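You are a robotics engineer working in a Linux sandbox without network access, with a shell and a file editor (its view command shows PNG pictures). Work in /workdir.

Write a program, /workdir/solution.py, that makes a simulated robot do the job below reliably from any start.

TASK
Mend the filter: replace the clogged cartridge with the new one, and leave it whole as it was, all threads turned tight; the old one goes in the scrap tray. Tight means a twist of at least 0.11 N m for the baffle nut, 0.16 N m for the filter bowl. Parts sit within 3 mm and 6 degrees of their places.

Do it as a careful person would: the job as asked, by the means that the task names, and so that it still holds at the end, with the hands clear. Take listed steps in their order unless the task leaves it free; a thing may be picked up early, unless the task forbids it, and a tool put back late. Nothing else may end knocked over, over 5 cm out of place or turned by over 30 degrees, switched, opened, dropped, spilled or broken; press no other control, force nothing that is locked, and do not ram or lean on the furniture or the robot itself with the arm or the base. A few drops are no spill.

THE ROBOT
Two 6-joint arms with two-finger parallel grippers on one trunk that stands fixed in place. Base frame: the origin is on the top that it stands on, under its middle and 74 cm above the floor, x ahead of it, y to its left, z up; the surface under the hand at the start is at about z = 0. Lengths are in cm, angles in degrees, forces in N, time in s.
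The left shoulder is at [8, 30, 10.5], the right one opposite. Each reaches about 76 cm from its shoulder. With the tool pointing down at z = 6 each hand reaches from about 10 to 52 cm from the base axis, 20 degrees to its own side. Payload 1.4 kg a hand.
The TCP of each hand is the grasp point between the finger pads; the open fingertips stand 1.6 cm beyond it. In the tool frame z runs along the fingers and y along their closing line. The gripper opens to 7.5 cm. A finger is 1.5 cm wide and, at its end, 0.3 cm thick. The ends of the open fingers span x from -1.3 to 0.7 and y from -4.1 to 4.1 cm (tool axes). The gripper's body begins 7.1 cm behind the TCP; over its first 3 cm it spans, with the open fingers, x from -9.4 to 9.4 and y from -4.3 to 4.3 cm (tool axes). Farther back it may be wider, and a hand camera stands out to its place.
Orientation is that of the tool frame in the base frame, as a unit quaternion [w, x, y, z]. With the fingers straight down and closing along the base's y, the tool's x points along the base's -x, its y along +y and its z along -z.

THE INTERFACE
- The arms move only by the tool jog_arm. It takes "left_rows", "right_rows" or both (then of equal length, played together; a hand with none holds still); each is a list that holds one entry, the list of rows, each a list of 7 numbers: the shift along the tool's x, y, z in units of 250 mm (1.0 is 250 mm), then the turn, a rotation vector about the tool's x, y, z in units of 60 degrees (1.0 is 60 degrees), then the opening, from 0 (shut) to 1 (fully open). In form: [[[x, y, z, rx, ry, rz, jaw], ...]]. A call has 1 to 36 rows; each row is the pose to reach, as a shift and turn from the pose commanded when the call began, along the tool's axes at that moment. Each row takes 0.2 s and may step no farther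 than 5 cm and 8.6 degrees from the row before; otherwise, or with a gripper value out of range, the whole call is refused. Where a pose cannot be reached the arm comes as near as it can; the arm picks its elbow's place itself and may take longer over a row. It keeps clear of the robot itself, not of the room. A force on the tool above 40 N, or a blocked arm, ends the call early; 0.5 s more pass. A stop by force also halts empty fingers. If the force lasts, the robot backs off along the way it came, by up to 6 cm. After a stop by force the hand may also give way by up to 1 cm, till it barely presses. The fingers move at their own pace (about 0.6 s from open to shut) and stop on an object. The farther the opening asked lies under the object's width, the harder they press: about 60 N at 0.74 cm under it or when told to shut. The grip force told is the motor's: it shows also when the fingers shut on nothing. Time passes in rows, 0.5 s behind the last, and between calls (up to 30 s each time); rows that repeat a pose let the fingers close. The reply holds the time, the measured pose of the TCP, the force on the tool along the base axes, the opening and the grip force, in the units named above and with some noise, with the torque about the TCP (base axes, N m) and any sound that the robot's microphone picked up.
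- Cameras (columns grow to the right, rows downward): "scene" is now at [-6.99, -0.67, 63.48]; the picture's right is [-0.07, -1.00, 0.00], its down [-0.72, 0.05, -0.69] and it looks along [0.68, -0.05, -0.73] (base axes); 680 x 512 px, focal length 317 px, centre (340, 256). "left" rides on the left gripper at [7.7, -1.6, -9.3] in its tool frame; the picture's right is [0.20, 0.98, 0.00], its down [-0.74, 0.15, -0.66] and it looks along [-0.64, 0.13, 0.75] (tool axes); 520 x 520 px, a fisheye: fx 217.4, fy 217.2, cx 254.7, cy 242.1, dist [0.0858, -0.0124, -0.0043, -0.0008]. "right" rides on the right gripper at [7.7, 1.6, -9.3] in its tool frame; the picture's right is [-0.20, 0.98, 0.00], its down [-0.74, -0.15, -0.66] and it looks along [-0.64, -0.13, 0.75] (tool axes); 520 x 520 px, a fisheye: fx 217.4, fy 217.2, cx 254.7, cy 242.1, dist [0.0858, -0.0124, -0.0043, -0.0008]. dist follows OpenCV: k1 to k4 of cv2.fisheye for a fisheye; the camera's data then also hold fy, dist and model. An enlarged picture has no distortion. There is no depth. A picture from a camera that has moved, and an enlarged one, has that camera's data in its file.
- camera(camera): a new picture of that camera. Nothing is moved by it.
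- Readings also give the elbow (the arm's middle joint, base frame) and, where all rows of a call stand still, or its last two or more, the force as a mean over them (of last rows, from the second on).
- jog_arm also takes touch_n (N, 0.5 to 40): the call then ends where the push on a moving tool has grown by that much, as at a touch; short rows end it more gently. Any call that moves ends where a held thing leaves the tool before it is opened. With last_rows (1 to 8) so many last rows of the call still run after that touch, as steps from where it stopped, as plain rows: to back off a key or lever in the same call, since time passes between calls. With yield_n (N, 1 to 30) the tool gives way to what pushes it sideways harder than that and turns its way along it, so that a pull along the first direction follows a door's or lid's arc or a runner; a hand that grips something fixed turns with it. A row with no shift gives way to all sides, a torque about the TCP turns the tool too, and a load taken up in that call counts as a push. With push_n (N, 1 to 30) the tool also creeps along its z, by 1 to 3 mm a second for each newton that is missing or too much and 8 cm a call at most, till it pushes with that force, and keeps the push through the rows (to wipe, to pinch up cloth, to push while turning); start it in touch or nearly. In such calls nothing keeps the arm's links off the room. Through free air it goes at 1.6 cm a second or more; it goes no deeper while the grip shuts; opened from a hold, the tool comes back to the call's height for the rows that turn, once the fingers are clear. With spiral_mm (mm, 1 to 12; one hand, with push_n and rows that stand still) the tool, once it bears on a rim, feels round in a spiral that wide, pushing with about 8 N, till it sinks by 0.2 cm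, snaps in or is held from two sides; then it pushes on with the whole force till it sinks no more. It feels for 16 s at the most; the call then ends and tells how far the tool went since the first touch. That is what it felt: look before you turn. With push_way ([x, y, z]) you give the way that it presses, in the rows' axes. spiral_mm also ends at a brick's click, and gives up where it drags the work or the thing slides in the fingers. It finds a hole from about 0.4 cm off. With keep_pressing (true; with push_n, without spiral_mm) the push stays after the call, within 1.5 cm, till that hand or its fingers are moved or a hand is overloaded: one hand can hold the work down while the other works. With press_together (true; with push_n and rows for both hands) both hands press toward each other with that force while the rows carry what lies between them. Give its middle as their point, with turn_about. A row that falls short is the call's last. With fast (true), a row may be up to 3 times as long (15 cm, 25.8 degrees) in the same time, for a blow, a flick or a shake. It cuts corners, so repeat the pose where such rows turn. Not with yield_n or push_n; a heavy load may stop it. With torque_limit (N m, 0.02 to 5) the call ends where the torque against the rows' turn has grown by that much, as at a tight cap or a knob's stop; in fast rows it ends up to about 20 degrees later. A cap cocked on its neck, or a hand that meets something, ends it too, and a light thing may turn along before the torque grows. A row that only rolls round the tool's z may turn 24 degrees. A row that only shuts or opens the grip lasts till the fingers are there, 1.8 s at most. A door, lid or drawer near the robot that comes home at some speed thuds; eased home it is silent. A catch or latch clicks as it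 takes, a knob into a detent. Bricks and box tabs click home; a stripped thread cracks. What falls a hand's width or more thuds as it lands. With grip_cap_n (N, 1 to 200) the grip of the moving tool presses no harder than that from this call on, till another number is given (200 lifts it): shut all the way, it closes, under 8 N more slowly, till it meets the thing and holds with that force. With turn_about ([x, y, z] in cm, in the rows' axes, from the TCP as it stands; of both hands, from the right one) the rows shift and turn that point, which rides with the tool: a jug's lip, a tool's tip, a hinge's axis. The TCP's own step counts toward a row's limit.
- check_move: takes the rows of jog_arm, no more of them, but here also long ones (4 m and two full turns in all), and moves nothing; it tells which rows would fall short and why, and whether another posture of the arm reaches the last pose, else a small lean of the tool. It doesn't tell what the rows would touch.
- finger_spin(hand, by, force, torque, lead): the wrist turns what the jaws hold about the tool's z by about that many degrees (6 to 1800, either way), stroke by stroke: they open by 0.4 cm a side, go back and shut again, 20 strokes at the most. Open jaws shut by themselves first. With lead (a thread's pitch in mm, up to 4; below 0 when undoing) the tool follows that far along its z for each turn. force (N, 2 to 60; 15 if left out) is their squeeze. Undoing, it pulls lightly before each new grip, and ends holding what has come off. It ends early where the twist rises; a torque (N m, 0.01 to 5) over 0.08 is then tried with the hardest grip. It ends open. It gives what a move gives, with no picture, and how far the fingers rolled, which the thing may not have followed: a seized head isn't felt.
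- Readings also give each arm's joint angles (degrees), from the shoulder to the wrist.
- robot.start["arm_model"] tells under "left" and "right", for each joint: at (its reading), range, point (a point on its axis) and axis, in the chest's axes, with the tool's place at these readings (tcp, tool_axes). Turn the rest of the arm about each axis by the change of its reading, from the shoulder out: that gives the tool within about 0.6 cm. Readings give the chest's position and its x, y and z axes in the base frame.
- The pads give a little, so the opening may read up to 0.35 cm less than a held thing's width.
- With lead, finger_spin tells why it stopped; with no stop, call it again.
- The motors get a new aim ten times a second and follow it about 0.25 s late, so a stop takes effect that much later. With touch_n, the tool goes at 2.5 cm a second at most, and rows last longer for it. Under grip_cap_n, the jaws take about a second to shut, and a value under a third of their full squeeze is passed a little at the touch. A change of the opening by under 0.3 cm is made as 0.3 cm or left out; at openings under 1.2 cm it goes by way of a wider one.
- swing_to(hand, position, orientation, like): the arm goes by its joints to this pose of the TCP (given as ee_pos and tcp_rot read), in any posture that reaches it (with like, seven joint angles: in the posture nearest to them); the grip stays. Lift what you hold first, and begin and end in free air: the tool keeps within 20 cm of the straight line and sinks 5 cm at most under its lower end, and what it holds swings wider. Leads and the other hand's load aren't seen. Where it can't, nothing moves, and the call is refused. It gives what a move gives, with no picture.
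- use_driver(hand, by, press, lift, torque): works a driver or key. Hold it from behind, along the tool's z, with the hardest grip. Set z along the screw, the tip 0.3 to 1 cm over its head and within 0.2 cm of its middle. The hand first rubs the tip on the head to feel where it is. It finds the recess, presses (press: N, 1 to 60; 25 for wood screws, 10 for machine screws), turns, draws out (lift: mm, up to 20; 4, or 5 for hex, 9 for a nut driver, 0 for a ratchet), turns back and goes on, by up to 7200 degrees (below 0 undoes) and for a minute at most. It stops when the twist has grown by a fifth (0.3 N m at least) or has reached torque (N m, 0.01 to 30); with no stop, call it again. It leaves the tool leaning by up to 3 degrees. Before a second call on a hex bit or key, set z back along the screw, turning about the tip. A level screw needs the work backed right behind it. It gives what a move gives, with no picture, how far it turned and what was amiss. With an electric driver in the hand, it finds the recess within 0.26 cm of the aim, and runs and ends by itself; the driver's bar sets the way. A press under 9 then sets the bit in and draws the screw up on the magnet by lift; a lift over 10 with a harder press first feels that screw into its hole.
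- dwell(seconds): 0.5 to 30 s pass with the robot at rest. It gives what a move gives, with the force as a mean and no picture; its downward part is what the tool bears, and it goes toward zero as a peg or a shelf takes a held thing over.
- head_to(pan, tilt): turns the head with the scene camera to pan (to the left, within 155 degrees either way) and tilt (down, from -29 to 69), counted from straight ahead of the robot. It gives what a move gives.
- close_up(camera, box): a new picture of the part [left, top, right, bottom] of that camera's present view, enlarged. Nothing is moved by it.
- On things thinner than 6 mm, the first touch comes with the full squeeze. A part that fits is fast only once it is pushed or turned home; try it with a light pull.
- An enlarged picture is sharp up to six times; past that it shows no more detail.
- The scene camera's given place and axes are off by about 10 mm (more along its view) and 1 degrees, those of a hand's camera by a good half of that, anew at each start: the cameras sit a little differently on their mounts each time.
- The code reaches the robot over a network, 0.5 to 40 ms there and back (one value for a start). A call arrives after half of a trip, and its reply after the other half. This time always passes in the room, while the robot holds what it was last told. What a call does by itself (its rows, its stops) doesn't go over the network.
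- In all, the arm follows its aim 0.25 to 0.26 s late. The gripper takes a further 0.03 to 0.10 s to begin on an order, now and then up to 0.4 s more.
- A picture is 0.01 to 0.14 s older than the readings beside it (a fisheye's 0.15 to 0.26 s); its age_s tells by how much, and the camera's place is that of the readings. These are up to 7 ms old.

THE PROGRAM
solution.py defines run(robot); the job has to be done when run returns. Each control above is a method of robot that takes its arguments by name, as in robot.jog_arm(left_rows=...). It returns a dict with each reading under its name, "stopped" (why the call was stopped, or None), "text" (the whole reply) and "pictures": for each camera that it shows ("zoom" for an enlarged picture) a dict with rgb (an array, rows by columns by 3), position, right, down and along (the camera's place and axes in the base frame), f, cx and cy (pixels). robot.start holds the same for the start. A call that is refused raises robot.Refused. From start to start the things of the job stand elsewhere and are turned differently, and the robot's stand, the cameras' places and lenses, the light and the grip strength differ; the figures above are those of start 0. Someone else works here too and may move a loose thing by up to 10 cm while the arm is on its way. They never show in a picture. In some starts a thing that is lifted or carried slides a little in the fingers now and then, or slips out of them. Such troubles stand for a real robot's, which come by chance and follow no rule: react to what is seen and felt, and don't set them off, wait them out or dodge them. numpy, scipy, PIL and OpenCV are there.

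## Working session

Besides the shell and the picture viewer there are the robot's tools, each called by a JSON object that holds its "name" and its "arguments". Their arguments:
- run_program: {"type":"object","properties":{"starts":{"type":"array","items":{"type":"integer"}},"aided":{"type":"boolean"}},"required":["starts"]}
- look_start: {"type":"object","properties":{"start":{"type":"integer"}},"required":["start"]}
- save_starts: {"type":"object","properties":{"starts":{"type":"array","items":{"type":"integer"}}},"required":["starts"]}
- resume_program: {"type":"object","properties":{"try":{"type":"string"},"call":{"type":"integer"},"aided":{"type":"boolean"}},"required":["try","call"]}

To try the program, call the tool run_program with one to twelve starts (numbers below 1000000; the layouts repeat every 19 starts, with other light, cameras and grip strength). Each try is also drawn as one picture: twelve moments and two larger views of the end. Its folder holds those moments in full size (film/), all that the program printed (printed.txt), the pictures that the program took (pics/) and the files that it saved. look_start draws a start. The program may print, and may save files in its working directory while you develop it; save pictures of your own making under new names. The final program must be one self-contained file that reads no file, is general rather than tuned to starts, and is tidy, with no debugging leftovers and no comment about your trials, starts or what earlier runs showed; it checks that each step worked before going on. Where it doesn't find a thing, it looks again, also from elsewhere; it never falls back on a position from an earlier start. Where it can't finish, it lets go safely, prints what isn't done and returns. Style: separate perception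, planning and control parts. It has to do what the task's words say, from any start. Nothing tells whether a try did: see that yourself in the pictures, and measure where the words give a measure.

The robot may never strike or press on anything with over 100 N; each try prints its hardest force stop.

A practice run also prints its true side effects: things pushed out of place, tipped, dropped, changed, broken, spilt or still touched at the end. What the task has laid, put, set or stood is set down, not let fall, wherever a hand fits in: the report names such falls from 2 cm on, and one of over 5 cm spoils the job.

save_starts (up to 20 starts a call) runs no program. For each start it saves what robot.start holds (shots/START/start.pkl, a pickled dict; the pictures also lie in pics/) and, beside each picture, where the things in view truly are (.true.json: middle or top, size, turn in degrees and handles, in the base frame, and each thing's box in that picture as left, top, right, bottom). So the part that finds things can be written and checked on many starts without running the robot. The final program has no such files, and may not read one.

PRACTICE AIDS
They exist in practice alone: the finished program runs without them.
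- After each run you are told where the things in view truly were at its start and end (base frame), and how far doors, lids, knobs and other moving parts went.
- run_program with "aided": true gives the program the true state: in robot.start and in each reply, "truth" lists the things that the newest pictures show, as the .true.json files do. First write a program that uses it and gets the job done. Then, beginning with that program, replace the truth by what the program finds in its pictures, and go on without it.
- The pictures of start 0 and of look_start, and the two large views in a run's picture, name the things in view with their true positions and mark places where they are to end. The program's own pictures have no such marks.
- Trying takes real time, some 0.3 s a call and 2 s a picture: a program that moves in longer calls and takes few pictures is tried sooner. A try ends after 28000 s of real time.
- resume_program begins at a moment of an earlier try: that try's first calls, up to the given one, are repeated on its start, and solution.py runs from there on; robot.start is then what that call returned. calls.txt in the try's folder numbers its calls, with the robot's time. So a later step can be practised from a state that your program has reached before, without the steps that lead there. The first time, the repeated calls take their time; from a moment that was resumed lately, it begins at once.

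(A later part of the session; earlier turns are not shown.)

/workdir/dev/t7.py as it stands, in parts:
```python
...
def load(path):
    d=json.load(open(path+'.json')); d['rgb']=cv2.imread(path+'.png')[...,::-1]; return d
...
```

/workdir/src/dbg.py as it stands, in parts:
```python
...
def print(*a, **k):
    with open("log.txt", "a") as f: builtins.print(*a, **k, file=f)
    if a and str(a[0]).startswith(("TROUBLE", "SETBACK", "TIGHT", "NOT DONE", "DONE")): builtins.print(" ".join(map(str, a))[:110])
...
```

```bash
cd /workdir; cat src/d_arm.py src/d_plan.py src/dbg.py dev/logs.py dev/exp8.py dev/exp2.py
```

```text
# ---------------------------------------------------------------- planning

class Kinematics:
    """One arm's joints, placed in the board frame."""

    MOVING = [0, 1, 3, 4, 5, 6]
    STIFFNESS = np.array([300, 300, 300, 18, 13, 13])   # N m per radian

    def __init__(self, model, chest):
        self.home = np.radians(model["at"])[self.MOVING]
        self.low, self.high = np.radians(model["range"])[self.MOVING].T
        self.points = transform(chest, model["point"])[self.MOVING]
        self.axes = unit(np.array(model["axis"])[self.MOVING] @ chest[:3, :3].T)
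        tool_axes = Rotation.from_matrix(np.array(model["tool_axes"]).T).as_matrix()
        self.tool = chest @ pose(model["tcp"], tool_axes)

    def forward(self, joints):
        """The tool's pose and the Jacobian at these joint angles (radians)."""
        link, points, axes = np.eye(4), np.empty((6, 3)), np.empty((6, 3))
        for i, (point, axis) in enumerate(zip(self.points, self.axes)):
            points[i], axes[i] = transform(link, point), link[:3, :3] @ axis
            turn = rotation(axis * (joints[i] - self.home[i]))
            link = link @ pose(point - turn @ point, turn)
        tool = link @ self.tool
        return tool, np.vstack([np.cross(axes, tool[:3, 3] - points).T, axes.T])

    def solve(self, goal, joints):
        """The joint angles for a pose, from a guess and without regard to their ranges."""
        weights = np.array([1, 1, 1, 20, 20, 20])
        for _ in range(40):
            tool, jacobian = self.forward(joints)
            miss, jacobian = difference(goal, tool) * weights, jacobian * weights[:, None]
            if np.linalg.norm(miss) < 0.01:
                return joints
            step = jacobian.T @ np.linalg.solve(jacobian @ jacobian.T + 0.3 * np.eye(6), miss)
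            joints = joints + step * min(1.0, 0.5 / np.abs(step).max())
        return None

    def heading(self, point):
        """The yaw of the way from the shoulder to a point."""
        x, y, _ = point - self.points[0]
        return np.degrees(np.arctan2(y, x))

    def margin(self, goal):
        """How many degrees the joints keep from their limits and from a stretched elbow."""
        guess = self.home.copy()
        guess[0] = np.radians(self.heading(goal[:3, 3] - 22 * goal[:3, 2])) * self.axes[0, 2]
        joints = self.solve(goal, guess)
        if joints is None:
            return -90.0
        return np.degrees(min(*(joints - self.low), *(self.high - joints), joints[2] - 0.7))

    def strained(self, reading, joints, force):
        """The command under which the soft joints make the tool exert a force at this reading."""
        jacobian = self.forward(joints)[1]
        return nudged(reading, jacobian @ (force @ jacobian[:3] / 100 / self.STIFFNESS))


class PoseError:
    """How far the tool truly lies from its reading: a Gaussian process over the postures."""

    def __init__(self):
        self.fixes = []
        self.weights = None

    @staticmethod
    def features(tool, jacobian):
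        """How the tool's pose answers to errors of the joints and of the arm's stand."""
        stand = np.block([[np.eye(3), -cross_matrix(tool[:3, 3])], [np.zeros((3, 3)), np.eye(3)]])
        return jacobian, stand * [1.5, 1.5, 0.3, 0.005, 0.005, 0.02]

    @staticmethod
    def kernel(a, b):
        (joints_a, (arm_a, stand_a), moves_a), (joints_b, (arm_b, stand_b), moves_b) = a, b
        gap = np.degrees(np.linalg.norm(joints_a - joints_b))
        spread = (2.0 ** 2 + 0.5 ** 2 * np.exp(-0.5 * (gap / 60) ** 2)
                  + 0.2 ** 2 * np.exp(-0.5 * (gap / 20) ** 2) * 0.85 ** abs(moves_a - moves_b))
        board_shifts = 1 + 0.03 * 0.995 ** abs(moves_a - moves_b)
        return spread * np.radians(1) ** 2 * arm_a @ arm_b.T + board_shifts * stand_a @ stand_b.T

    def learn(self, state, error, covariance):
        self.fixes = self.fixes[-29:] + [(state, error, covariance)]
        gram = np.block([[self.kernel(a[0], b[0]) + (a[2] if a is b else 0) for b in self.fixes]
                         for a in self.fixes])
        errors = np.concatenate([fix[1] for fix in self.fixes])
        self.weights = np.linalg.solve(gram, errors).reshape(-1, 6)

    def predict(self, state):
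        if not self.fixes:
            return np.zeros(6)
        return sum(self.kernel(state, fix[0]) @ w for fix, w in zip(self.fixes, self.weights))



HEAD_BOXES = np.array([(3.65, 3.65, 1.9), (2.6, 2.6, 5.0), (1.4, 4.2, 4.4), (0.3, 0.3, 9.5)])   # half x, half y, top
LEANS = (20, 28, 36)
HOVER = 1.0             # the gap under a part or a fingertip before it comes down


def gripper_points(side, opening):
    """Points on the fingers, their racks, the wrist and the camera, in the tool frame."""
    def solid(near, far, sections):
        return [(x, y, z) for x0, x1, y0, y1, z in np.linspace(near, far, sections)
                for x in np.linspace(x0, x1, int((x1 - x0) / 1.5) + 2)
                for y in np.linspace(y0, y1, int(abs(y1 - y0) / 1.5) + 2)]

    half = opening / 2
    rack, lens = max(half + 2.7, 7 - half), -1.6 if side == "left" else 1.6
    points = []
    for sign in (-1, 1):
        points += solid((-0.6, 0.7, sign * half, sign * (half + 0.35), 1.6),
                        (-9.5, 0.7, sign * half, sign * (half + 2.7), -5.4), 7)
    points += solid((-9.5, 0.7, -rack, rack, -5.8), (-9.5, 0.7, -rack, rack, -7.1), 2)
    points += solid((-7.4, -1.4, -3, 3, -9), (-7.4, -1.4, -3, 3, -24), 6)
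    points += solid((6, 9.4, lens - 1.6, lens + 1.6, -7.7), (6, 9.4, lens - 1.6, lens + 1.6, -11), 3)
    return np.vstack([points, np.linspace((-1, 0, -12), (7, lens, -9.3), 6)])


def opening_for(part):
    return min(part.width + 2.2, FULL_OPENING)


def nominal_hold(part, lean):
    """The part's pose in the tool frame when it is gripped upright at this lean."""
    return pose([0, 0, part.depth]) @ inverse(tool_pose(part.hold * UP, 0, lean))


def holding(hold, foot, yaw):
    """The tool pose with this yaw that stands a part, so held, upright at foot."""
    return upright(foot, yaw - yaw_of(inverse(hold))) @ inverse(hold)


class Scene:
    """Where the loose things are, and how far a shape keeps from everything."""

    def __init__(self):
        self.axis = np.zeros(3)
        self.mounted = [OLD, NUT, BOWL, GUARD]
        self.loose = {}

    def pose_of(self, part):
        return upright(self.axis + part.seat * UP) if part in self.mounted else self.loose[part]

    def top(self):
        """The height of the filter as far as it is built up."""
        return max([HEAD_BOXES[-1, 2]] + [part.seat + part.height for part in self.mounted])

    def clearance(self, points, ignoring=None):
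        """ignoring is a part that is about to be touched; on the filter, the whole filter."""
        x, y, z = points.T
        gaps = [z + 0.8, 0.89 * (11.5 + 0.5 * z - x), np.maximum(34 - np.abs(y), z - 15)]
        things = [thing for thing in self.loose if thing is not ignoring]
        if ignoring not in self.mounted:
            things += self.mounted
            gaps += [box_distance(np.abs(points - self.axis) - box) for box in HEAD_BOXES]
        gaps += [thing.distance(transform(inverse(self.pose_of(thing)), points)) for thing in things]
        return min(gap.min() for gap in gaps)

    def route(self, shape, start, goal):
        """Poses that take the shape from start to goal as low as it safely goes, like a taut string."""
        path = [start] + line(start, goal, 1.5)
        heights = []
        for tool in path:
            points = transform(tool, shape)
            rise = next((rise for rise in np.arange(0, 20, 0.5) if self.clearance(points + rise * UP) > 0.9), 20)
            heights.append(tool[2, 3] + rise + 0.5 * (rise > 0))
        taut = list(heights)
        for i, j in combinations(range(len(path)), 2):
            taut[i:j + 1] = np.maximum(taut[i:j + 1], np.linspace(heights[i], heights[j], j + 1 - i))
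        return [raised(tool, height - tool[2, 3]) for tool, height in zip(path, taut)] + [goal]


class Planner:
    """Chooses hands, grips and places; a merit of 1 means ample room and reach."""

    def __init__(self, scene, arms):
        self.scene, self.arms = scene, arms

    def best_yaw(self, side, part, hold, foot):
        """The merit and the yaw of the best way to take or leave a part that stands at foot."""
        arm, shape = self.arms[side], gripper_points(side, opening_for(part))
        on_filter = np.linalg.norm((foot - self.scene.axis)[:2]) < 1
        lift = self.scene.top() + HOVER - foot[2] if on_filter else part.height + 2
        options = []
        for swing in (0,) if on_filter else range(-90, 91, 15):
            yaw = arm.heading(foot) + swing
            tool = holding(hold, foot, yaw)
            points = transform(tool, shape)
            room = 2.0 if on_filter else min(self.scene.clearance(points + rise * UP, part) for rise in (0, 2, 4, 6))
            options.append((min(room / 2, 1.0) - abs(swing) / 900, yaw, tool))
        best = (-np.inf, None)
        for room, yaw, tool in sorted(options, key=lambda option: -option[0]):
            if room > best[0]:
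                reach = min(arm.margin(tool), arm.margin(raised(tool, lift)))
                best = max(best, (min(room, reach / 10), yaw), key=lambda option: option[0])
        return best

    def choose(self, part, feet, favourite="left"):
        """The merit, the hand and the lean that serve the part best at all of these places."""
        best = (-np.inf, None, None)
        for side, lean in product(sorted(self.arms, key=lambda side: side != favourite), LEANS):
            cost = (lean - LEANS[0]) / 100 + 0.2 * (side != favourite)
            if 1 - cost > best[0]:
                merit = min(self.best_yaw(side, part, nominal_hold(part, lean), foot)[0] for foot in feet)
                best = max(best, (merit - cost, side, lean), key=lambda option: option[0])
        return best

    def parking_spot(self, side, part, hold):
        """A free spot on the board that this hand reaches and that leaves the cartridges within reach."""
        scene = self.scene
        spots = plane_grid((-0.5, 0), 7, 21, BOARD_TOP, 1.75).reshape(-1, 3)
        room = [(np.linalg.norm(spots - scene.axis, axis=1) - 3.7 - part.radius) / (4.5 + 0.3 * part.height)]
        for thing, place in scene.loose.items():
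            gap = thing.distance(transform(inverse(place), spots + UP)) - part.radius
            inside = thing is TRAY and np.all(np.abs(transform(inverse(place), spots)[:, :2]) < TRAY_HALF, axis=1)
            room.append(np.where(inside, 0, gap) / (3.5 + 0.35 * max(part.height, thing.height)))
        rank = np.minimum(np.min(room, axis=0), 1) - np.linalg.norm(spots - (-3, 9, 0), axis=1) / 200

        def access():
            return np.array([self.choose(NEW, [scene.loose[NEW][:3, 3]])[0], self.choose(OLD, [self.tray_spot()])[0]])

        best, unhindered = (-np.inf, None), access()
        for k in np.argsort(-rank)[:60]:
            if rank[k] < best[0]:
                break
            merit = min(rank[k], self.best_yaw(side, part, hold, spots[k])[0])
            if merit > best[0]:
                scene.loose[part] = pose(spots[k])
                merit = min(merit, 1.1 + (access() - unhindered).min())
                del scene.loose[part]
            best = max(best, (merit, spots[k]), key=lambda option: option[0])
        return best[1]

    def tray_spot(self):
        return self.scene.loose[TRAY][:3, 3] + TRAY_FLOOR * UP


import pickle, time, builtins
def print(*a, **k):
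    with open("log.txt", "a") as f: builtins.print(*a, **k, file=f)
    if a and str(a[0]).startswith(("TROUBLE", "SETBACK", "TIGHT", "NOT DONE", "DONE")): builtins.print(" ".join(map(str, a))[:110])
def debug_end(job):
    pass
LOG = []
NAMES = {"new cartridge": "cartridge"}
DBG = dict(link=None, verbose=True)
def debug(*a):
    print(*a)
def show(step):
    return "[%.2f %.2f %.2f|%.1f %.1f %.1f]" % (*step[:3], *np.degrees(step[3:]))
def show_pose(m):
    yaw = yaw_of(m)
    t = rotation(np.radians(-yaw) * UP) @ m[:3, 2]
    return "[%.2f %.2f %.2f y%.0f l%.0f s%.0f]" % (*m[:3, 3], yaw, np.degrees(np.arcsin(t[0])), np.degrees(np.arcsin(t[1])))
def true_thing(name):
    link = DBG["link"]
    tr = link.readings.get("truth") or []
    c = next((t["centre"] for t in tr if t["name"] == "filter service board"), None)
    if c is not None: link.origin = np.array([c[0], c[1], 0])
    for t in tr:
        if t["name"] == NAMES.get(name, name) and "centre" in t:
            return np.array(t["centre"]) - link.origin, t
def true_text(thing, place):
    t = true_thing(thing.name)
    if not t: return ""
    return "ERR %s y%s t%s" % ((transform(place, [0, 0, thing.height / 2]) - t[0]).round(2), t[1]["yaw"], t[1]["tilt"])
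def extras(reply):
    keep = [l for l in reply["text"].split("\n") if not l.startswith(("left_", "right_", "chest", "head pan", "left joints", "right joints", "t:", "stops so far"))]
    return " / ".join(keep).replace("the force on the tool changed by as much as was asked", "TOUCH").split("; the commanded")[0] + "".join(" !" + l for l in keep if "heard" in l)
def debug_play(h, poses, reply, options):
    f = reply.get(h.side + "_mean force", h.reading("ft_force"))
    print("  ", h.side[0], "t%.0f" % reply["t"], len(poses), show_pose(h.pose()), "lag", show(difference(h.read_pose(), poses[-1])), "F %.0f %.0f %.1f" % tuple(f), "Tz", h.reading("torque")[2], "w", h.reading("gripper_width"), "%.0f" % h.reading("finger_force"), extras(reply)[:200])
def debug_fix(h, tool, cov):
    print("  fix", h.side[0], "FAILED" if cov is None else show(difference(tool, h.pose())) + " sd %.2f" % np.sqrt(np.trace(cov[:3, :3])))
def record(name, job, view, **more):
    h = job.active
    LOG.append(dict(name=name, rgb=view.rgb, focal=view.focal, centre=view.centre, dist=view.dist, cam=view.pose, hidden=np.packbits(view.hidden), colour=view.board_colour, truth=job.link.readings.get("truth"), origin=getattr(job.link, "origin", None), t=job.link.readings["t"], **more))
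    with open("log.pkl", "ab") as f: pickle.dump(LOG.pop(), f)
def debug_fit(what, job, thing, place, score, view):
    print(" ", what.upper(), thing.name, place[:3, 3].round(2), "score %.2f" % score, true_text(thing, place))
    record(what, job, view, part=thing.name, place=place, score=score)
def debug_hold(job, hand, view, expected, place, score):
    d = inverse(expected) @ place
    print("  HOLD", hand.load.name, d[:3, 3].round(2), np.degrees(rotvec_of(d))[:2].round(1), "score %.2f" % score, "expected", true_text(hand.load, expected), "fit", true_text(hand.load, place))
    record("hold", job, view, part=hand.load.name, place=place, score=score, expected=expected, tool=hand.pose())
def debug_rise(job, rise):
    t = true_thing("filter head")
    print("  RISE %.2f" % rise, t[0].round(2) if t else "")
def debug_seat(job, hand, reach, bearing, rest):
    print("  SEAT", hand.load.name, reach, bearing, "above rest %.2f" % (hand.foot()[2] - rest))
def debug_begin(job):
    DBG["link"] = job.link; true_thing("x")
def debug_step(job, what, part):
    t = true_thing("filter head")
    print("STEP", what, part.name if part else "", "t%.0f" % job.link.readings["t"], "cpu %.0f" % time.process_time(), "head", (t[0].round(2), t[1]["yaw"], t[1]["tilt"]) if t else "")
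def debug_trouble(job, trouble):
    print("TROUBLE", trouble, "t%.0f" % job.link.readings["t"])
    job.link.call("dwell", seconds=2)
    for v in (job.active.look(), job.scene_view()):
        record("trouble", job, v, part="")
        for n in ("bowl guard", "filter bowl", "baffle nut", "cartridge", "clogged cartridge", "filter head", "scrap tray"):
            t = true_thing(n)
            if t: print("  TRUE", n, t[0].round(1), t[1]["yaw"], t[1]["tilt"])
import sys;sys.path.insert(0,'/workdir');sys.path.insert(0,'/workdir/dev')
from t7 import *
import glob
np.set_printoptions(precision=2,suppress=True,linewidth=200)
PARTS={p.name:p for p in(GUARD,BOWL,NUT,OLD,NEW,TRAY)}
def records(pattern):
    for f in sorted(glob.glob(f'/workdir/runs/{pattern}/log.pkl')):
        with open(f,'rb') as h:
            i=0
            while True:
                try: e=pickle.load(h)
                except EOFError: break
                e['id']=f.split('/')[-2].replace('_start','s')+':%d'%i; i+=1; yield e
def view_of(e):
    pic=dict(rgb=e['rgb'],f=e['focal'][0],fy=e['focal'][1],cx=e['centre'][0]+.5,cy=e['centre'][1]+.5,dist=e['dist'],right=[1,0,0],down=[0,1,0],along=[0,0,1],position=[0,0,0])
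    v=View(pic,e['cam']); v.hidden=np.unpackbits(e['hidden'])[:v.hidden.size].reshape(v.hidden.shape)>0; v.board_colour=e['colour']; return v
def true_of(e,name=None):
    name=name or e['part']; name=NAMES.get(name,name)
    for t in e['truth'] or []:
        if t['name']==name and 'centre' in t:
            o=next((u['centre'] for u in e['truth'] if u['name']=='filter service board'),e['origin'])
            return np.array(t['centre'])-[o[0],o[1],0],t['tilt'],t
def true_pose(e):
    t=true_of(e)
    return None if t is None else pose(t[0]-UP*PARTS[e['part']].height/2)
def crop(img,v,P,part,S,half=None):
    px=v.project(transform(P,part.rims()))*S; c=(px.max(0)+px.min(0))/2; h=half or int((px.max(0)-px.min(0)).max()*.7)
    return cv2.getRectSubPix(img,(2*h,2*h),tuple(map(float,c)))
def run(robot):
    global debug_play, debug_fix, debug, debug_fit
    debug_fix = debug = debug_fit = debug_play = lambda *a: None
    job = Job(robot); debug_begin(job); job.prepare()
    def play(h, poses, reply, options):
        if len(poses) > 1 or "grip_cap_n" in options or not DBG.get("on"):
            if h.side == "left" and "grip_cap_n" in options: DBG["on"] = True
            return
        q = h.joints(); J = h.arm.forward(q)[1]
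        w = np.r_[h.reading("mean force"), h.reading("torque")] * [.01, .01, .01, 1, 1, 1]
        c = h.arm.solve(poses[-1], q)
        print(h.side[0], "dq", np.degrees(c - q).round(1), "tau", (-w @ J).round(1), "F", np.round(h.reading("mean force")), "T", h.reading("torque"), extras(reply)[:100])
    debug_play = play
    job.unlatch_guard()
    print(np.degrees(job.hands["left"].joints()).round())

def run(robot):
    link, hands = begin(robot)
    A, B = hands["left"], hands["right"]
    g = tool_pose([0, 0, 9.5], -70, 58)
    n = tool_pose([0, 0, 13.4], 110, 72) @ pose([0, 0, -0.3])
    seat = pose([0, 0, 5])
    B.move(tool_pose([-3, -10, 17], 80, 45)); B.look()
    B.move(back(n, 110, 3, 1))
    P = see(B, GUARD, seat, [1.2, 1.2, 1, 0, 0], "nipple far"); n1 = P @ inverse(seat) @ n
    B.move(n1, stride=1)
    P = see(B, GUARD, seat, [1.2, 1.2, 1, 0, 0], "nipple pre"); n1 = P @ inverse(seat) @ n
    B.settle(n1, 0.12, 1, 2)
    B.set_jaws(0, 25); B.picture(); truth(link, "filter head")
    A.move(tool_pose([-4, 10, 15], -50, 35)); A.look()
    A.move(back(g, -70, 5, 1))
    P = see(A, GUARD, seat, [1.2, 1.2, 1, 0, 0], "guard far"); g1 = P @ inverse(seat) @ g
    A.move(g1, stride=1)
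    P = see(A, GUARD, seat, [1.2, 1.2, 1, 0, 0], "guard pre"); g1 = P @ inverse(seat) @ g
    A.settle(g1, 0.12, 1, 2); keep(link, hands)
    A.set_jaws(0)
    see(A, GUARD, seat, [1.2, 1.2, 1, 8, 8], "both"); truth(link, "filter head", "bowl guard")
    a0, b0 = A.read_pose(), B.read_pose()
    for k in range(1, 16):
        ea, eb = difference(a0, A.read_pose()), difference(b0, B.read_pose())
        fa, fb = -A.reading("ft_force")[2], B.reading("ft_force")[2]
        ea[2] = 0.0 if k == 1 else 0.3
        eb[2] = -np.clip((fa + 6 - fb) * 0.15, 0, 1)
        both(link, [(A, nudged(A.aim, ea * [.7, .7, 1, .7, .7, .7])), (B, nudged(B.aim, eb * [.7, .7, 1, .7, .7, .7]))])
        A.picture(); t = truth(link, "filter head", "bowl guard")
        if "bowl guard" in t and t["bowl guard"][0][2] - t["filter head"][0][2] > 3.2: break
    see(A, GUARD, seat, [1.2, 1.2, 3, 8, 8], "pulled"); truth(link, "filter head", "bowl guard")
    keep(link, hands)
```

```bash
cd /workdir; ls runs | tail -20; for s in 0 1 3; do echo == $s; awk '/STEP take_off bowl guard/{exit} {print}' runs/031_start$s/log.txt | tail -48 | cut -c1-230; done
```

```text
026_start4
026_start6
026_start7
026_start8
027_start5
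028_start5
029_start5
030_start5
031_start0
031_start1
031_start12
031_start13
031_start14
031_start2
031_start3
031_start4
031_start6
031_start7
031_start8
031_start9
== 0
  SEARCH new cartridge [-2.16 -7.84  0.8 ] score 0.49 ERR [ 0.14 -0.04  0.  ] y-68.0 t0
   l t25 20 [-2.33 37.69 22.73 y1 l28 s-0] lag [-0.40 0.14 -0.27|-0.1 0.3 0.6] F -1 -1 -1.9 Tz 0.03 w 7.5 0 
   r t30 23 [1.83 -6.76 21.28 y106 l70 s-0] lag [-0.24 -1.15 -0.13|-1.8 -0.7 -3.9] F -4 0 -1.6 Tz 0.02 w 3.04 0 right hand out of reach, approached as far as the arm can: row 22 (row 22: joint 4 at its end (1 is at the shoulder); 
  fix r [-0.08 0.12 0.02|-1.3 2.9 0.9] sd 0.19
  CONFIRM bowl guard [-0.11 -0.05  5.  ] score 0.57 ERR [-0.11 -0.05  0.  ] y-90.0 t0
   r t32 3 [1.02 -3.00 15.46 y110 l72 s0] lag [0.06 -0.01 -0.07|0.0 0.1 0.0] F 2 -0 0.7 Tz 0.0 w 3.04 0 
  fix r [0.84 0.20 -0.20|-0.3 1.9 0.3] sd 0.25
  CONFIRM bowl guard [0.26 0.12 5.  ] score 0.62 ERR [0.26 0.12 0.  ] y-90.0 t0
   r t34 7 [0.23 -0.06 13.61 y110 l73 s0] lag [-0.13 0.08 0.02|0.4 0.6 0.0] F 3 -0 0.1 Tz -0.02 w 3.04 0 
  fix r [0.65 -0.75 0.03|-0.9 0.6 1.3] sd 0.27
  CONFIRM bowl guard [ 0.57 -0.04  5.  ] score 0.46 ERR [ 0.57 -0.04  0.  ] y-90.0 t0
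   r t35 1 [0.64 -0.33 13.62 y110 l72 s-0] lag [-0.00 -0.01 0.04|0.0 -0.3 0.2] F 3 -0 0.2 Tz 0.04 w 3.04 0 
   r t37 1 [0.61 -0.27 13.79 y110 l72 s-0] lag [-0.02 0.03 0.21|0.2 0.0 -0.2] F 0 -0 0.5 Tz -0.06 w 0.7 49 
   l t43 24 [-1.82 6.37 19.67 y-70 l58 s0] lag [-0.06 0.04 -0.07|-0.1 -0.1 0.1] F -0 1 0.5 Tz 0.01 w 7.5 0 
  fix l [0.01 0.67 -0.05|0.5 -0.2 0.2] sd 0.16
  CONFIRM bowl guard [-0.06 -0.11  5.  ] score 0.55 ERR [ 0.04 -0.11 -0.1 ] y-90.0 t1
   l t44 3 [-1.60 3.69 13.12 y-71 l58 s-0] lag [-0.09 -0.17 -0.03|-0.1 -0.0 -0.7] F 0 1 0.7 Tz 0.01 w 7.5 0 
  fix l [-0.03 0.07 -0.01|0.1 0.2 -0.0] sd 0.16
  CONFIRM bowl guard [-0.05 -0.07  5.  ] score 0.59 ERR [ 0.05 -0.07 -0.1 ] y-90.0 t1
   l t48 11 [-0.01 0.01 9.58 y-70 l58 s-0] lag [0.04 0.08 0.07|0.2 0.3 -0.0] F -2 1 0.3 Tz -0.04 w 7.5 0 
  fix l [0.59 1.99 0.11|-0.0 1.7 0.1] sd 0.21
  CONFIRM bowl guard [-0.05 -0.1   5.  ] score 0.43 ERR [ 0.05 -0.1  -0.1 ] y-90.0 t1
   l t49 1 [-0.01 -0.08 9.46 y-70 l58 s0] lag [0.05 0.02 -0.05|0.1 -0.1 0.3] F 1 -0 0.5 Tz -0.04 w 7.5 0 
   l t50 1 [-0.00 -0.07 9.44 y-70 l58 s0] lag [0.05 0.03 -0.07|0.0 -0.0 0.0] F 0 0 0.2 Tz 0.03 w 4.94 60 
   l t52 1 [0.02 -0.09 9.49 y-70 l58 s0] lag [-0.30 0.42 -0.73|1.4 1.3 0.5] F 2 -1 -1.5 Tz 0.04 w 4.94 60 
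   r t52 1 [0.55 -0.29 13.66 y110 l72 s0] lag [-0.20 0.36 1.00|2.8 -0.1 1.2] F 0 1 5.0 Tz -0.06 w 0.68 49 
   l t53 1 [0.02 -0.12 9.54 y-70 l58 s0] lag [-0.56 0.75 -1.39|2.5 2.4 0.8] F 1 -0 -3.4 Tz -0.01 w 4.94 60 
   r t53 1 [0.58 -0.28 13.55 y110 l72 s0] lag [-0.25 0.59 1.59|3.9 -0.2 1.8] F -1 -1 8.8 Tz -0.05 w 0.68 49 
   l t54 1 [0.09 -0.14 9.58 y-70 l58 s0] lag [-0.75 1.08 -2.06|3.8 3.6 1.3] F -3 2 -9.3 Tz 0.03 w 4.94 60 
   r t54 1 [0.56 -0.28 13.47 y110 l72 s0] lag [-0.36 0.81 2.18|5.6 0.1 2.2] F -1 -1 13.3 Tz -0.06 w 0.68 50 
   l t55 1 [-0.01 -0.25 9.67 y-70 l58 s-0] lag [-1.12 1.33 -2.67|4.9 4.7 1.5] F 1 2 -10.8 Tz -0.13 w 4.94 59 
   r t55 1 [0.53 -0.24 13.42 y110 l72 s0] lag [-0.48 1.03 2.78|7.1 0.0 2.7] F -1 -3 14.5 Tz 0.04 w 0.68 48 
   l t56 1 [0.07 -0.20 9.72 y-70 l58 s-0] lag [-1.29 1.73 -3.38|6.3 6.1 1.8] F -2 3 -15.3 Tz -0.14 w 4.94 60 
   r t56 1 [0.53 -0.20 13.33 y109 l72 s0] lag [-0.57 1.27 3.31|8.6 0.5 2.9] F -1 -6 20.3 Tz -0.14 w 0.68 49 
   l t57 1 [0.10 -0.22 9.74 y-70 l58 s-0] lag [-1.52 2.07 -4.04|7.5 7.6 2.1] F -1 4 -15.3 Tz -0.16 w 4.94 60 
   r t57 1 [0.56 -0.16 13.19 y109 l72 s1] lag [-0.65 1.49 3.80|10.1 0.8 3.7] F -1 -7 21.7 Tz -0.09 w 0.68 48 
   l t58 1 [0.13 -0.25 9.76 y-70 l58 s-0] lag [-1.75 2.40 -4.68|8.9 8.7 2.5] F -2 7 -13.9 Tz -0.15 w 4.94 60 
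   r t58 1 [0.51 -0.20 12.72 y109 l72 s1] lag [-0.82 1.64 4.04|11.4 1.3 3.7] F 0 -9 23.8 Tz -0.03 w 0.68 49 
   l t60 1 [0.18 -0.24 9.80 y-70 l58 s-0] lag [-1.96 2.76 -5.31|10.1 10.1 2.8] F -7 9 -16.0 Tz -0.04 w 4.94 60 
   r t60 1 [0.51 -0.12 12.57 y109 l72 s1] lag [-0.91 1.91 4.90|12.9 1.7 4.2] F -1 -11 31.0 Tz -0.07 w 0.68 48 
   l t60 1 [0.03 -0.01 9.42 y-70 l57 s-1] lag [-2.34 3.33 -6.36|12.1 12.1 3.2] F -11 15 -10.2 Tz -0.01 w 4.94 60 stopped in row 3 (right hand): the force on the tool passed its limit at 42 N (the readings are from after the stop)
   r t60 1 [0.61 0.06 13.64 y109 l74 s1] lag [-0.90 2.22 6.67|16.7 1.5 5.2] F -0 -14 37.8 Tz -0.17 w 0.68 49 stopped in row 3 (right hand): the force on the tool passed its limit at 42 N (the readings are from after the stop)
   l t63 10 [-0.08 0.01 9.44 y-70 l58 s-0] lag [-0.08 0.09 0.00|0.1 0.6 0.1] F -1 1 4.1 Tz 0.09 w 4.94 60 
   r t63 10 [0.44 0.01 13.67 y110 l73 s0] lag [-0.07 0.25 -0.10|0.4 0.8 0.3] F 2 -0 4.2 Tz -0.05 w 0.68 49 
   l t64 1 [0.10 -0.28 9.71 y-70 l59 s0] lag [0.09 -0.20 0.27|-0.8 -0.4 0.1] F 1 0 1.8 Tz 0.01 w 7.5 0 
   l t66 6 [-2.17 6.10 19.86 y-70 l59 s0] lag [0.09 -0.05 0.02|-0.3 -0.3 0.3] F -1 -0 -1.5 Tz 0.01 w 7.5 0 
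   r t67 1 [0.50 -0.24 13.06 y110 l71 s0] lag [-0.02 0.02 -0.73|-1.4 0.2 -0.3] F 2 -0 1.4 Tz 0.04 w 2.98 0 
   r t69 6 [2.68 -6.37 19.48 y109 l70 s0] lag [-0.53 1.08 -2.13|-1.0 -0.2 -0.6] F -4 1 -1.2 Tz 0.02 w 2.98 0 right hand out of reach, approached as far as the arm can: row 6 (row 6: joint 4 at its end (1 is at the shoulder); short
== 1
   r t31 26 [1.87 -5.72 21.48 y110 l72 s-0] lag [-0.18 -0.09 0.02|-0.1 -0.3 0.3] F -3 -0 -1.7 Tz -0.02 w 3.04 0 
  fix r [0.22 -0.64 0.37|0.1 -1.4 -0.8] sd 0.18
  CONFIRM bowl guard [-0.04 -0.06  5.  ] score 0.56 ERR [-0.04 -0.06  0.  ] y-90.0 t0
   r t33 3 [0.86 -2.86 15.69 y110 l72 s-0] lag [-0.17 0.14 0.19|0.1 -0.1 0.0] F -0 -0 1.3 Tz 0.03 w 3.04 0 
  fix r [0.02 -0.05 -0.05|-0.2 -0.2 0.1] sd 0.19
  CONFIRM bowl guard [-0.07  0.03  5.  ] score 0.50 ERR [-0.07  0.03  0.  ] y-90.0 t0
   r t35 7 [0.17 -0.20 13.44 y110 l72 s0] lag [0.14 0.05 -0.16|-0.1 0.5 0.1] F 2 -0 0.9 Tz 0.07 w 3.04 0 
  fix r [-0.00 -0.20 -0.02|-0.2 -0.1 0.0] sd 0.22
  CONFIRM bowl guard [-0.08  0.07  5.  ] score 0.49 ERR [-0.08  0.07  0.  ] y-90.0 t0
   r t36 1 [-0.04 -0.21 13.54 y110 l72 s-0] lag [-0.05 -0.01 -0.06|-0.1 -0.1 0.3] F 3 1 0.2 Tz 0.03 w 3.04 0 
   r t38 1 [-0.03 -0.22 13.60 y110 l72 s-0] lag [-0.04 -0.03 0.01|0.2 -0.1 -0.1] F 1 0 0.6 Tz -0.03 w 1.17 21 
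   l t43 20 [-2.30 6.35 19.86 y-70 l58 s0] lag [0.10 -0.08 0.12|0.0 -0.1 -0.0] F -1 -0 -0.9 Tz 0.03 w 7.5 0 
  fix l [0.23 0.56 0.06|-0.5 -1.5 0.1] sd 0.17
  CONFIRM bowl guard [ 0.06 -0.08  5.  ] score 0.51 ERR [ 0.06 -0.08  0.  ] y-89.0 t0
   l t45 3 [-1.54 3.76 13.23 y-70 l58 s0] lag [-0.15 -0.14 0.08|0.0 -0.2 -0.1] F -0 1 0.3 Tz 0.01 w 7.5 0 
  fix l [0.23 0.30 -0.01|0.2 -0.1 -0.1] sd 0.18
  CONFIRM bowl guard [ 0.06 -0.07  5.  ] score 0.60 ERR [ 0.06 -0.07  0.  ] y-89.0 t0
   l t49 12 [-0.08 0.16 9.50 y-70 l58 s-0] lag [-0.14 0.22 -0.00|-0.0 0.1 -0.3] F -0 1 0.6 Tz -0.03 w 7.5 0 
  fix l [0.03 0.01 0.06|0.2 -0.1 0.0] sd 0.19
  CONFIRM bowl guard [-0.14  0.07  5.  ] score 0.54 ERR [-0.04  0.07  0.  ] y-89.0 t1
   l t50 1 [-0.09 0.08 9.46 y-70 l58 s0] lag [0.06 0.01 -0.04|0.2 -0.1 0.1] F 1 1 0.9 Tz -0.03 w 7.5 0 
   l t52 1 [-0.04 0.08 9.41 y-70 l58 s-0] lag [0.11 0.01 -0.09|-0.0 0.2 0.1] F -1 1 0.4 Tz 0.01 w 4.95 58 
   l t53 1 [-0.01 0.06 9.48 y-70 l58 s-0] lag [-0.25 0.40 -0.62|1.3 1.2 0.6] F -0 0 -2.0 Tz 0.02 w 4.95 57 
   r t53 1 [-0.07 -0.24 13.52 y110 l72 s0] lag [-0.14 0.36 0.98|2.5 -0.7 1.2] F 3 1 6.0 Tz -0.04 w 1.16 24 
   l t54 1 [-0.00 0.01 9.53 y-70 l58 s-0] lag [-0.48 0.68 -1.22|2.4 2.4 0.9] F -3 1 -5.7 Tz -0.06 w 4.95 57 
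   r t54 1 [0.02 -0.28 13.42 y110 l72 s0] lag [-0.09 0.51 1.49|3.6 -1.1 1.9] F 1 -0 8.5 Tz 0.01 w 1.16 24 
   l t55 1 [-0.03 -0.05 9.55 y-70 l58 s-0] lag [-0.74 0.96 -1.82|3.5 3.5 1.2] F -2 2 -7.7 Tz -0.01 w 4.95 57 
   r t55 1 [-0.03 -0.22 13.33 y110 l72 s0] lag [-0.19 0.77 2.02|5.1 -1.4 2.7] F 1 -1 11.2 Tz 0.03 w 1.14 23 
   l t56 1 [-0.05 -0.13 9.59 y-70 l58 s-0] lag [-0.99 1.22 -2.37|4.6 4.5 1.5] F -3 4 -10.1 Tz -0.08 w 4.95 57 
   r t56 1 [-0.06 -0.21 13.25 y110 l73 s0] lag [-0.28 0.95 2.56|6.5 -1.5 3.4] F 2 -5 15.9 Tz -0.03 w 1.14 24 
   l t57 1 [0.01 -0.10 9.63 y-70 l58 s-0] lag [-1.15 1.59 -2.96|5.8 5.8 1.8] F -2 3 -8.6 Tz 0.02 w 4.95 57 
   r t57 1 [-0.07 -0.20 13.17 y110 l73 s0] lag [-0.33 1.15 3.08|7.7 -1.6 4.0] F 0 -6 18.3 Tz -0.04 w 1.14 24 
   l t58 1 [0.01 -0.14 9.67 y-70 l58 s-0] lag [-1.37 1.88 -3.51|6.9 6.8 2.0] F -5 6 -11.7 Tz 0.03 w 4.95 57 
   r t58 1 [-0.08 -0.20 12.96 y109 l73 s0] lag [-0.39 1.33 3.47|9.0 -1.6 4.6] F 1 -7 21.2 Tz 0.0 w 1.14 24 
   l t60 1 [0.05 -0.18 9.73 y-70 l58 s-0] lag [-1.55 2.17 -4.07|8.1 7.9 2.5] F -3 5 -11.2 Tz -0.02 w 4.95 57 
   r t60 1 [-0.14 -0.28 12.54 y109 l73 s1] lag [-0.51 1.42 3.76|9.9 -1.2 5.2] F -1 -8 23.5 Tz -0.02 w 1.14 23 
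   l t61 1 [0.10 -0.21 9.75 y-70 l58 s-1] lag [-1.73 2.47 -4.68|9.3 9.1 2.8] F -7 12 -11.2 Tz -0.01 w 4.95 57 
   r t61 1 [-0.23 -0.24 12.36 y110 l73 s1] lag [-0.66 1.64 4.51|11.5 -0.5 6.1] F 0 -14 29.0 Tz 0.02 w 1.14 23 
   l t62 1 [0.13 -0.24 9.79 y-70 l58 s-1] lag [-1.91 2.77 -5.23|10.5 10.2 3.2] F -6 13 -10.1 Tz 0.06 w 4.95 57 
   r t62 1 [-0.23 -0.19 12.27 y110 l74 s1] lag [-0.79 1.79 5.09|12.9 -0.3 7.0] F 0 -16 33.0 Tz 0.11 w 1.13 23 
   l t63 1 [-0.07 0.07 9.41 y-70 l57 s-1] lag [-2.32 3.42 -6.21|12.9 11.4 3.3] F 2 0 -2.0 Tz -0.08 w 4.95 57 stopped in row 2 (right hand): the force on the tool passed its limit at 44 N (the readings are from after the stop)
   r t63 1 [-0.23 0.12 13.48 y111 l76 s1] lag [-0.90 2.21 6.89|17.1 -1.0 9.1] F -1 -2 5.8 Tz 0.0 w 0.79 3 stopped in row 2 (right hand): the force on the tool passed its limit at 44 N (the readings are from after the stop)
   l t66 10 [-0.12 0.07 9.48 y-70 l58 s-0] lag [-0.07 0.01 0.07|-0.3 0.4 0.2] F 1 0 1.2 Tz -0.05 w 4.95 57 
   r t66 10 [-0.06 0.05 13.54 y111 l72 s-0] lag [-0.03 0.27 -0.07|0.4 -0.5 0.8] F -2 1 2.8 Tz -0.02 w 0.64 36 
   l t67 1 [-0.00 -0.07 9.54 y-70 l59 s-0] lag [0.05 -0.13 0.13|-0.6 -0.0 0.2] F -1 1 -0.1 Tz 0.0 w 7.5 0 
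   l t69 6 [-2.27 6.34 19.96 y-70 l60 s-0] lag [0.05 -0.01 0.24|-0.9 -0.5 0.1] F 0 -1 -0.1 Tz 0.0 w 7.5 0 
   r t70 1 [-0.04 -0.22 12.92 y109 l71 s0] lag [0.01 0.01 -0.70|-1.5 -0.2 -0.5] F 1 1 2.6 Tz -0.01 w 3.05 0 
   r t72 6 [2.47 -7.60 21.21 y108 l69 s0] lag [-0.00 -0.27 -0.35|-1.6 0.5 -1.1] F -3 0 -1.1 Tz 0.0 w 3.05 0 
== 3
   r t32 3 [0.94 -2.73 15.62 y110 l72 s-0] lag [-0.03 -0.03 0.11|0.3 0.0 0.4] F 2 0 -0.7 Tz 0.04 w 2.96 0 
  fix r [-0.09 -0.22 -0.12|0.0 -0.1 -0.0] sd 0.17
  CONFIRM bowl guard [-0.02  0.2   5.  ] score 0.57 ERR [-0.02  0.2   0.  ] y-90.0 t0
   r t35 7 [0.23 0.03 13.77 y110 l72 s-0] lag [0.16 0.10 0.17|0.1 -0.2 0.0] F 0 -1 1.1 Tz 0.0 w 2.96 0 
  fix r [0.08 0.03 -0.02|-0.1 -0.1 -0.2] sd 0.19
  CONFIRM bowl guard [-0.03  0.28  5.  ] score 0.52 ERR [-0.03  0.28  0.  ] y-90.0 t0
   r t36 1 [0.05 -0.02 13.34 y110 l72 s0] lag [-0.01 -0.04 -0.26|-0.1 0.1 -0.2] F 3 0 -0.1 Tz -0.02 w 2.96 0 
   r t37 1 [0.02 0.10 13.69 y110 l72 s-0] lag [-0.04 0.08 0.10|0.0 -0.1 0.1] F -1 -0 -0.8 Tz -0.02 w 2.96 0 
   r t38 1 [0.09 -0.01 13.66 y110 l72 s-0] lag [0.02 -0.02 0.07|0.1 -0.1 0.1] F 1 0 0.7 Tz -0.01 w 2.96 0 
   r t40 1 [0.07 0.13 13.73 y110 l72 s-0] lag [0.01 0.12 0.13|0.3 -0.1 0.3] F 0 0 0.3 Tz 0.03 w 0.68 26 
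   l t45 21 [-2.34 6.60 19.75 y-70 l58 s0] lag [0.01 -0.06 0.01|0.4 -0.0 -0.0] F 1 0 1.0 Tz 0.0 w 7.49 0 
  fix l [0.13 0.51 -0.18|0.0 0.0 -0.0] sd 0.17
  CONFIRM bowl guard [ 0.06 -0.09  5.  ] score 0.55 ERR [ 0.06 -0.09  0.  ] y-90.0 t0
   l t47 3 [-1.34 3.90 13.23 y-70 l58 s0] lag [0.05 0.01 0.08|-0.2 -0.4 -0.1] F 0 0 1.2 Tz -0.02 w 7.49 0 
  fix l [0.24 0.10 -0.00|0.2 0.2 -0.0] sd 0.17
  CONFIRM bowl guard [0.02 0.01 5.  ] score 0.45 ERR [0.02 0.01 0.  ] y-90.0 t0
   l t50 12 [-0.17 -0.02 9.35 y-70 l58 s0] lag [-0.18 -0.03 -0.15|-0.1 -0.1 -0.2] F -0 0 1.3 Tz -0.02 w 7.49 0 
  fix l [0.14 0.31 0.10|-0.0 0.2 -0.0] sd 0.18
  CONFIRM bowl guard [-0.06  0.03  5.  ] score 0.57 ERR [-0.06  0.03  0.  ] y-90.0 t0
   l t52 1 [0.03 0.03 9.54 y-70 l58 s-0] lag [0.09 0.00 0.05|-0.2 0.4 0.1] F -2 1 -1.0 Tz 0.0 w 7.49 0 
   l t53 1 [-0.13 0.01 9.44 y-70 l58 s0] lag [-0.07 -0.02 -0.06|0.2 0.0 0.1] F 2 -1 -0.0 Tz 0.0 w 7.49 0 
   l t54 1 [-0.04 -0.01 9.52 y-70 l58 s0] lag [0.02 -0.04 0.02|0.2 0.0 0.1] F -0 0 1.1 Tz -0.02 w 4.98 57 
   l t55 1 [-0.04 -0.02 9.61 y-70 l58 s0] lag [-0.30 0.37 -0.62|1.3 1.2 0.7] F 2 -1 -2.7 Tz 0.0 w 4.98 58 
   r t55 1 [0.07 0.10 13.60 y110 l72 s-0] lag [-0.21 0.38 0.99|2.7 -0.2 1.4] F -2 0 4.4 Tz 0.0 w 0.68 27 
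   l t56 1 [0.05 0.01 9.67 y-70 l58 s0] lag [-0.48 0.72 -1.28|2.6 2.5 1.0] F -1 -0 -8.7 Tz -0.03 w 4.98 58 
   r t56 1 [0.10 0.12 13.50 y110 l72 s0] lag [-0.29 0.61 1.58|4.3 0.0 1.9] F -0 -1 9.3 Tz -0.03 w 0.68 26 
   l t58 1 [-0.02 -0.10 9.71 y-70 l58 s0] lag [-0.79 0.93 -1.91|3.7 3.5 1.3] F -1 1 -11.0 Tz -0.05 w 4.98 58 
   r t58 1 [0.09 0.17 13.43 y110 l72 s0] lag [-0.40 0.84 2.17|5.7 -0.2 2.3] F -2 -1 10.7 Tz 0.0 w 0.68 26 
   l t59 1 [0.00 -0.11 9.75 y-70 l57 s0] lag [-1.03 1.24 -2.51|5.0 4.9 1.9] F -1 3 -13.2 Tz -0.13 w 4.98 58 
   r t59 1 [0.04 0.22 13.36 y110 l73 s0] lag [-0.54 1.09 2.73|7.5 -0.1 3.0] F -1 -3 15.3 Tz -0.05 w 0.68 26 
   l t60 1 [0.10 -0.02 9.79 y-70 l58 s0] lag [-1.18 1.65 -3.11|6.0 6.2 2.3] F -2 2 -12.6 Tz -0.04 w 4.98 58 
   r t60 1 [0.04 0.26 13.25 y110 l73 s0] lag [-0.65 1.30 3.26|9.0 0.5 3.7] F -1 -5 19.8 Tz -0.05 w 0.68 26 
   l t61 1 [0.07 -0.08 9.87 y-70 l58 s0] lag [-1.47 1.92 -3.68|7.2 7.3 2.6] F -3 5 -16.4 Tz -0.1 w 4.98 58 
   r t61 1 [0.07 0.32 13.12 y110 l73 s0] lag [-0.74 1.54 3.79|10.1 1.0 4.2] F -3 -7 21.8 Tz -0.06 w 0.68 26 
   l t62 1 [0.10 -0.08 9.91 y-70 l58 s-0] lag [-1.68 2.23 -4.34|8.2 8.6 3.0] F -1 4 -14.2 Tz -0.03 w 4.98 57 
   r t62 1 [0.09 0.31 12.80 y110 l73 s0] lag [-0.84 1.72 4.16|11.6 1.2 4.4] F -1 -6 22.9 Tz -0.02 w 0.68 26 
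   l t63 1 [0.18 -0.15 9.94 y-69 l57 s-0] lag [-1.85 2.48 -4.94|9.4 10.0 3.8] F -4 8 -18.3 Tz -0.11 w 4.98 58 
   r t63 1 [0.06 0.31 12.49 y110 l73 s1] lag [-0.96 1.90 4.73|12.8 1.7 5.0] F -3 -9 28.1 Tz -0.05 w 0.65 26 
   l t64 1 [0.27 -0.16 9.97 y-69 l57 s-0] lag [-2.03 2.80 -5.54|10.6 11.4 4.2] F -7 11 -16.1 Tz -0.06 w 4.98 58 
   r t64 1 [0.08 0.36 12.37 y109 l73 s1] lag [-1.05 2.14 5.46|14.2 2.4 5.3] F -3 -11 32.5 Tz -0.08 w 0.65 25 
   l t65 1 [0.05 0.15 9.57 y-69 l56 s-1] lag [-2.46 3.41 -6.55|12.6 13.4 4.4] F -12 16 -8.9 Tz -0.06 w 4.98 58 stopped in row 3 (right hand): the force on the tool passed its limit at 42 N (the readings are from after the stop)
   r t65 1 [0.05 0.58 13.55 y111 l76 s0] lag [-1.17 2.53 7.31|18.5 2.5 6.9] F -3 -14 37.4 Tz -0.04 w 0.65 25 stopped in row 3 (right hand): the force on the tool passed its limit at 42 N (the readings are from after the stop)
   l t68 10 [-0.02 0.12 9.56 y-70 l57 s-0] lag [0.03 0.13 0.05|0.1 0.7 0.3] F -2 4 3.6 Tz 0.0 w 4.98 58 
   r t68 10 [0.06 0.50 13.54 y110 l73 s0] lag [0.00 0.37 -0.19|0.5 0.5 0.0] F 3 -1 5.1 Tz 0.06 w 0.65 25 
   l t69 1 [0.23 -0.20 9.87 y-70 l59 s0] lag [0.27 -0.17 0.36|-0.6 -0.5 0.2] F -1 1 2.2 Tz 0.01 w 7.49 0 
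   l t71 6 [-2.24 6.25 19.95 y-70 l59 s0] lag [-0.09 0.06 -0.09|-0.5 -0.2 -0.2] F 1 -1 -0.2 Tz 0.0 w 7.49 0 
   r t72 1 [0.07 0.23 12.93 y110 l71 s0] lag [-0.01 0.08 -0.80|-1.5 0.4 -0.4] F -1 -0 1.5 Tz -0.01 w 2.96 0 
   r t74 6 [2.55 -6.93 21.17 y109 l70 s0] lag [-0.16 -0.06 -0.36|-1.6 -0.2 -0.6] F -3 0 -1.0 Tz -0.01 w 2.96 0 
```

```bash
cd /workdir; grep -l "tau" runs/02*/*.txt runs/03*/*.txt; for f in $(grep -l "tau" runs/02*/log.txt runs/03*/log.txt); do echo $f; cat $f | cut -c1-200; done; python3 - <<'E'
import pickle
s=pickle.load(open('/workdir/shots/0/start.pkl','rb'))
print(s['arm_model']['left'])
E
```

```text
runs/029_start5/printed.txt
{'at': [0.29, 24.91, 0.01, 72.62, 82.35, 89.8, 0.37], 'range': [[-148.0, 173.0], [-88.0, 118.0], [0.0, 0.0], [2.0, 175.0], [-88.0, 88.0], [2.0, 178.0], [-118.0, 118.0]], 'point': [[6.0, 30.0, -4.09], [8.0, 29.99, 0.0], [8.0, 29.99, 0.0], [19.12, 29.93, 23.95], [44.2, 29.8, 26.68], [48.16, 29.78, 19.29], [44.22, 29.79, 15.75]], 'axis': [[0.0, 0.0, -1.0], [0.0051, 1.0, 0.0], [0.0, 0.0, 0.0], [0.0051, 1.0, 0.0], [0.0051, 1.0, 0.0], [1.0, -0.0051, 0.0019], [-0.0019, 0.0035, 1.0]], 'slides': [False, False, False, False, False, False, False], 'tcp': [39.84, 29.74, 2.64], 'tool_axes': [[-1.0, -0.0013, -0.0019], [-0.0013, 1.0, -0.0035], [0.0019, -0.0035, -1.0]]}grep: runs/02*/log.txt: No such file or directory
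```

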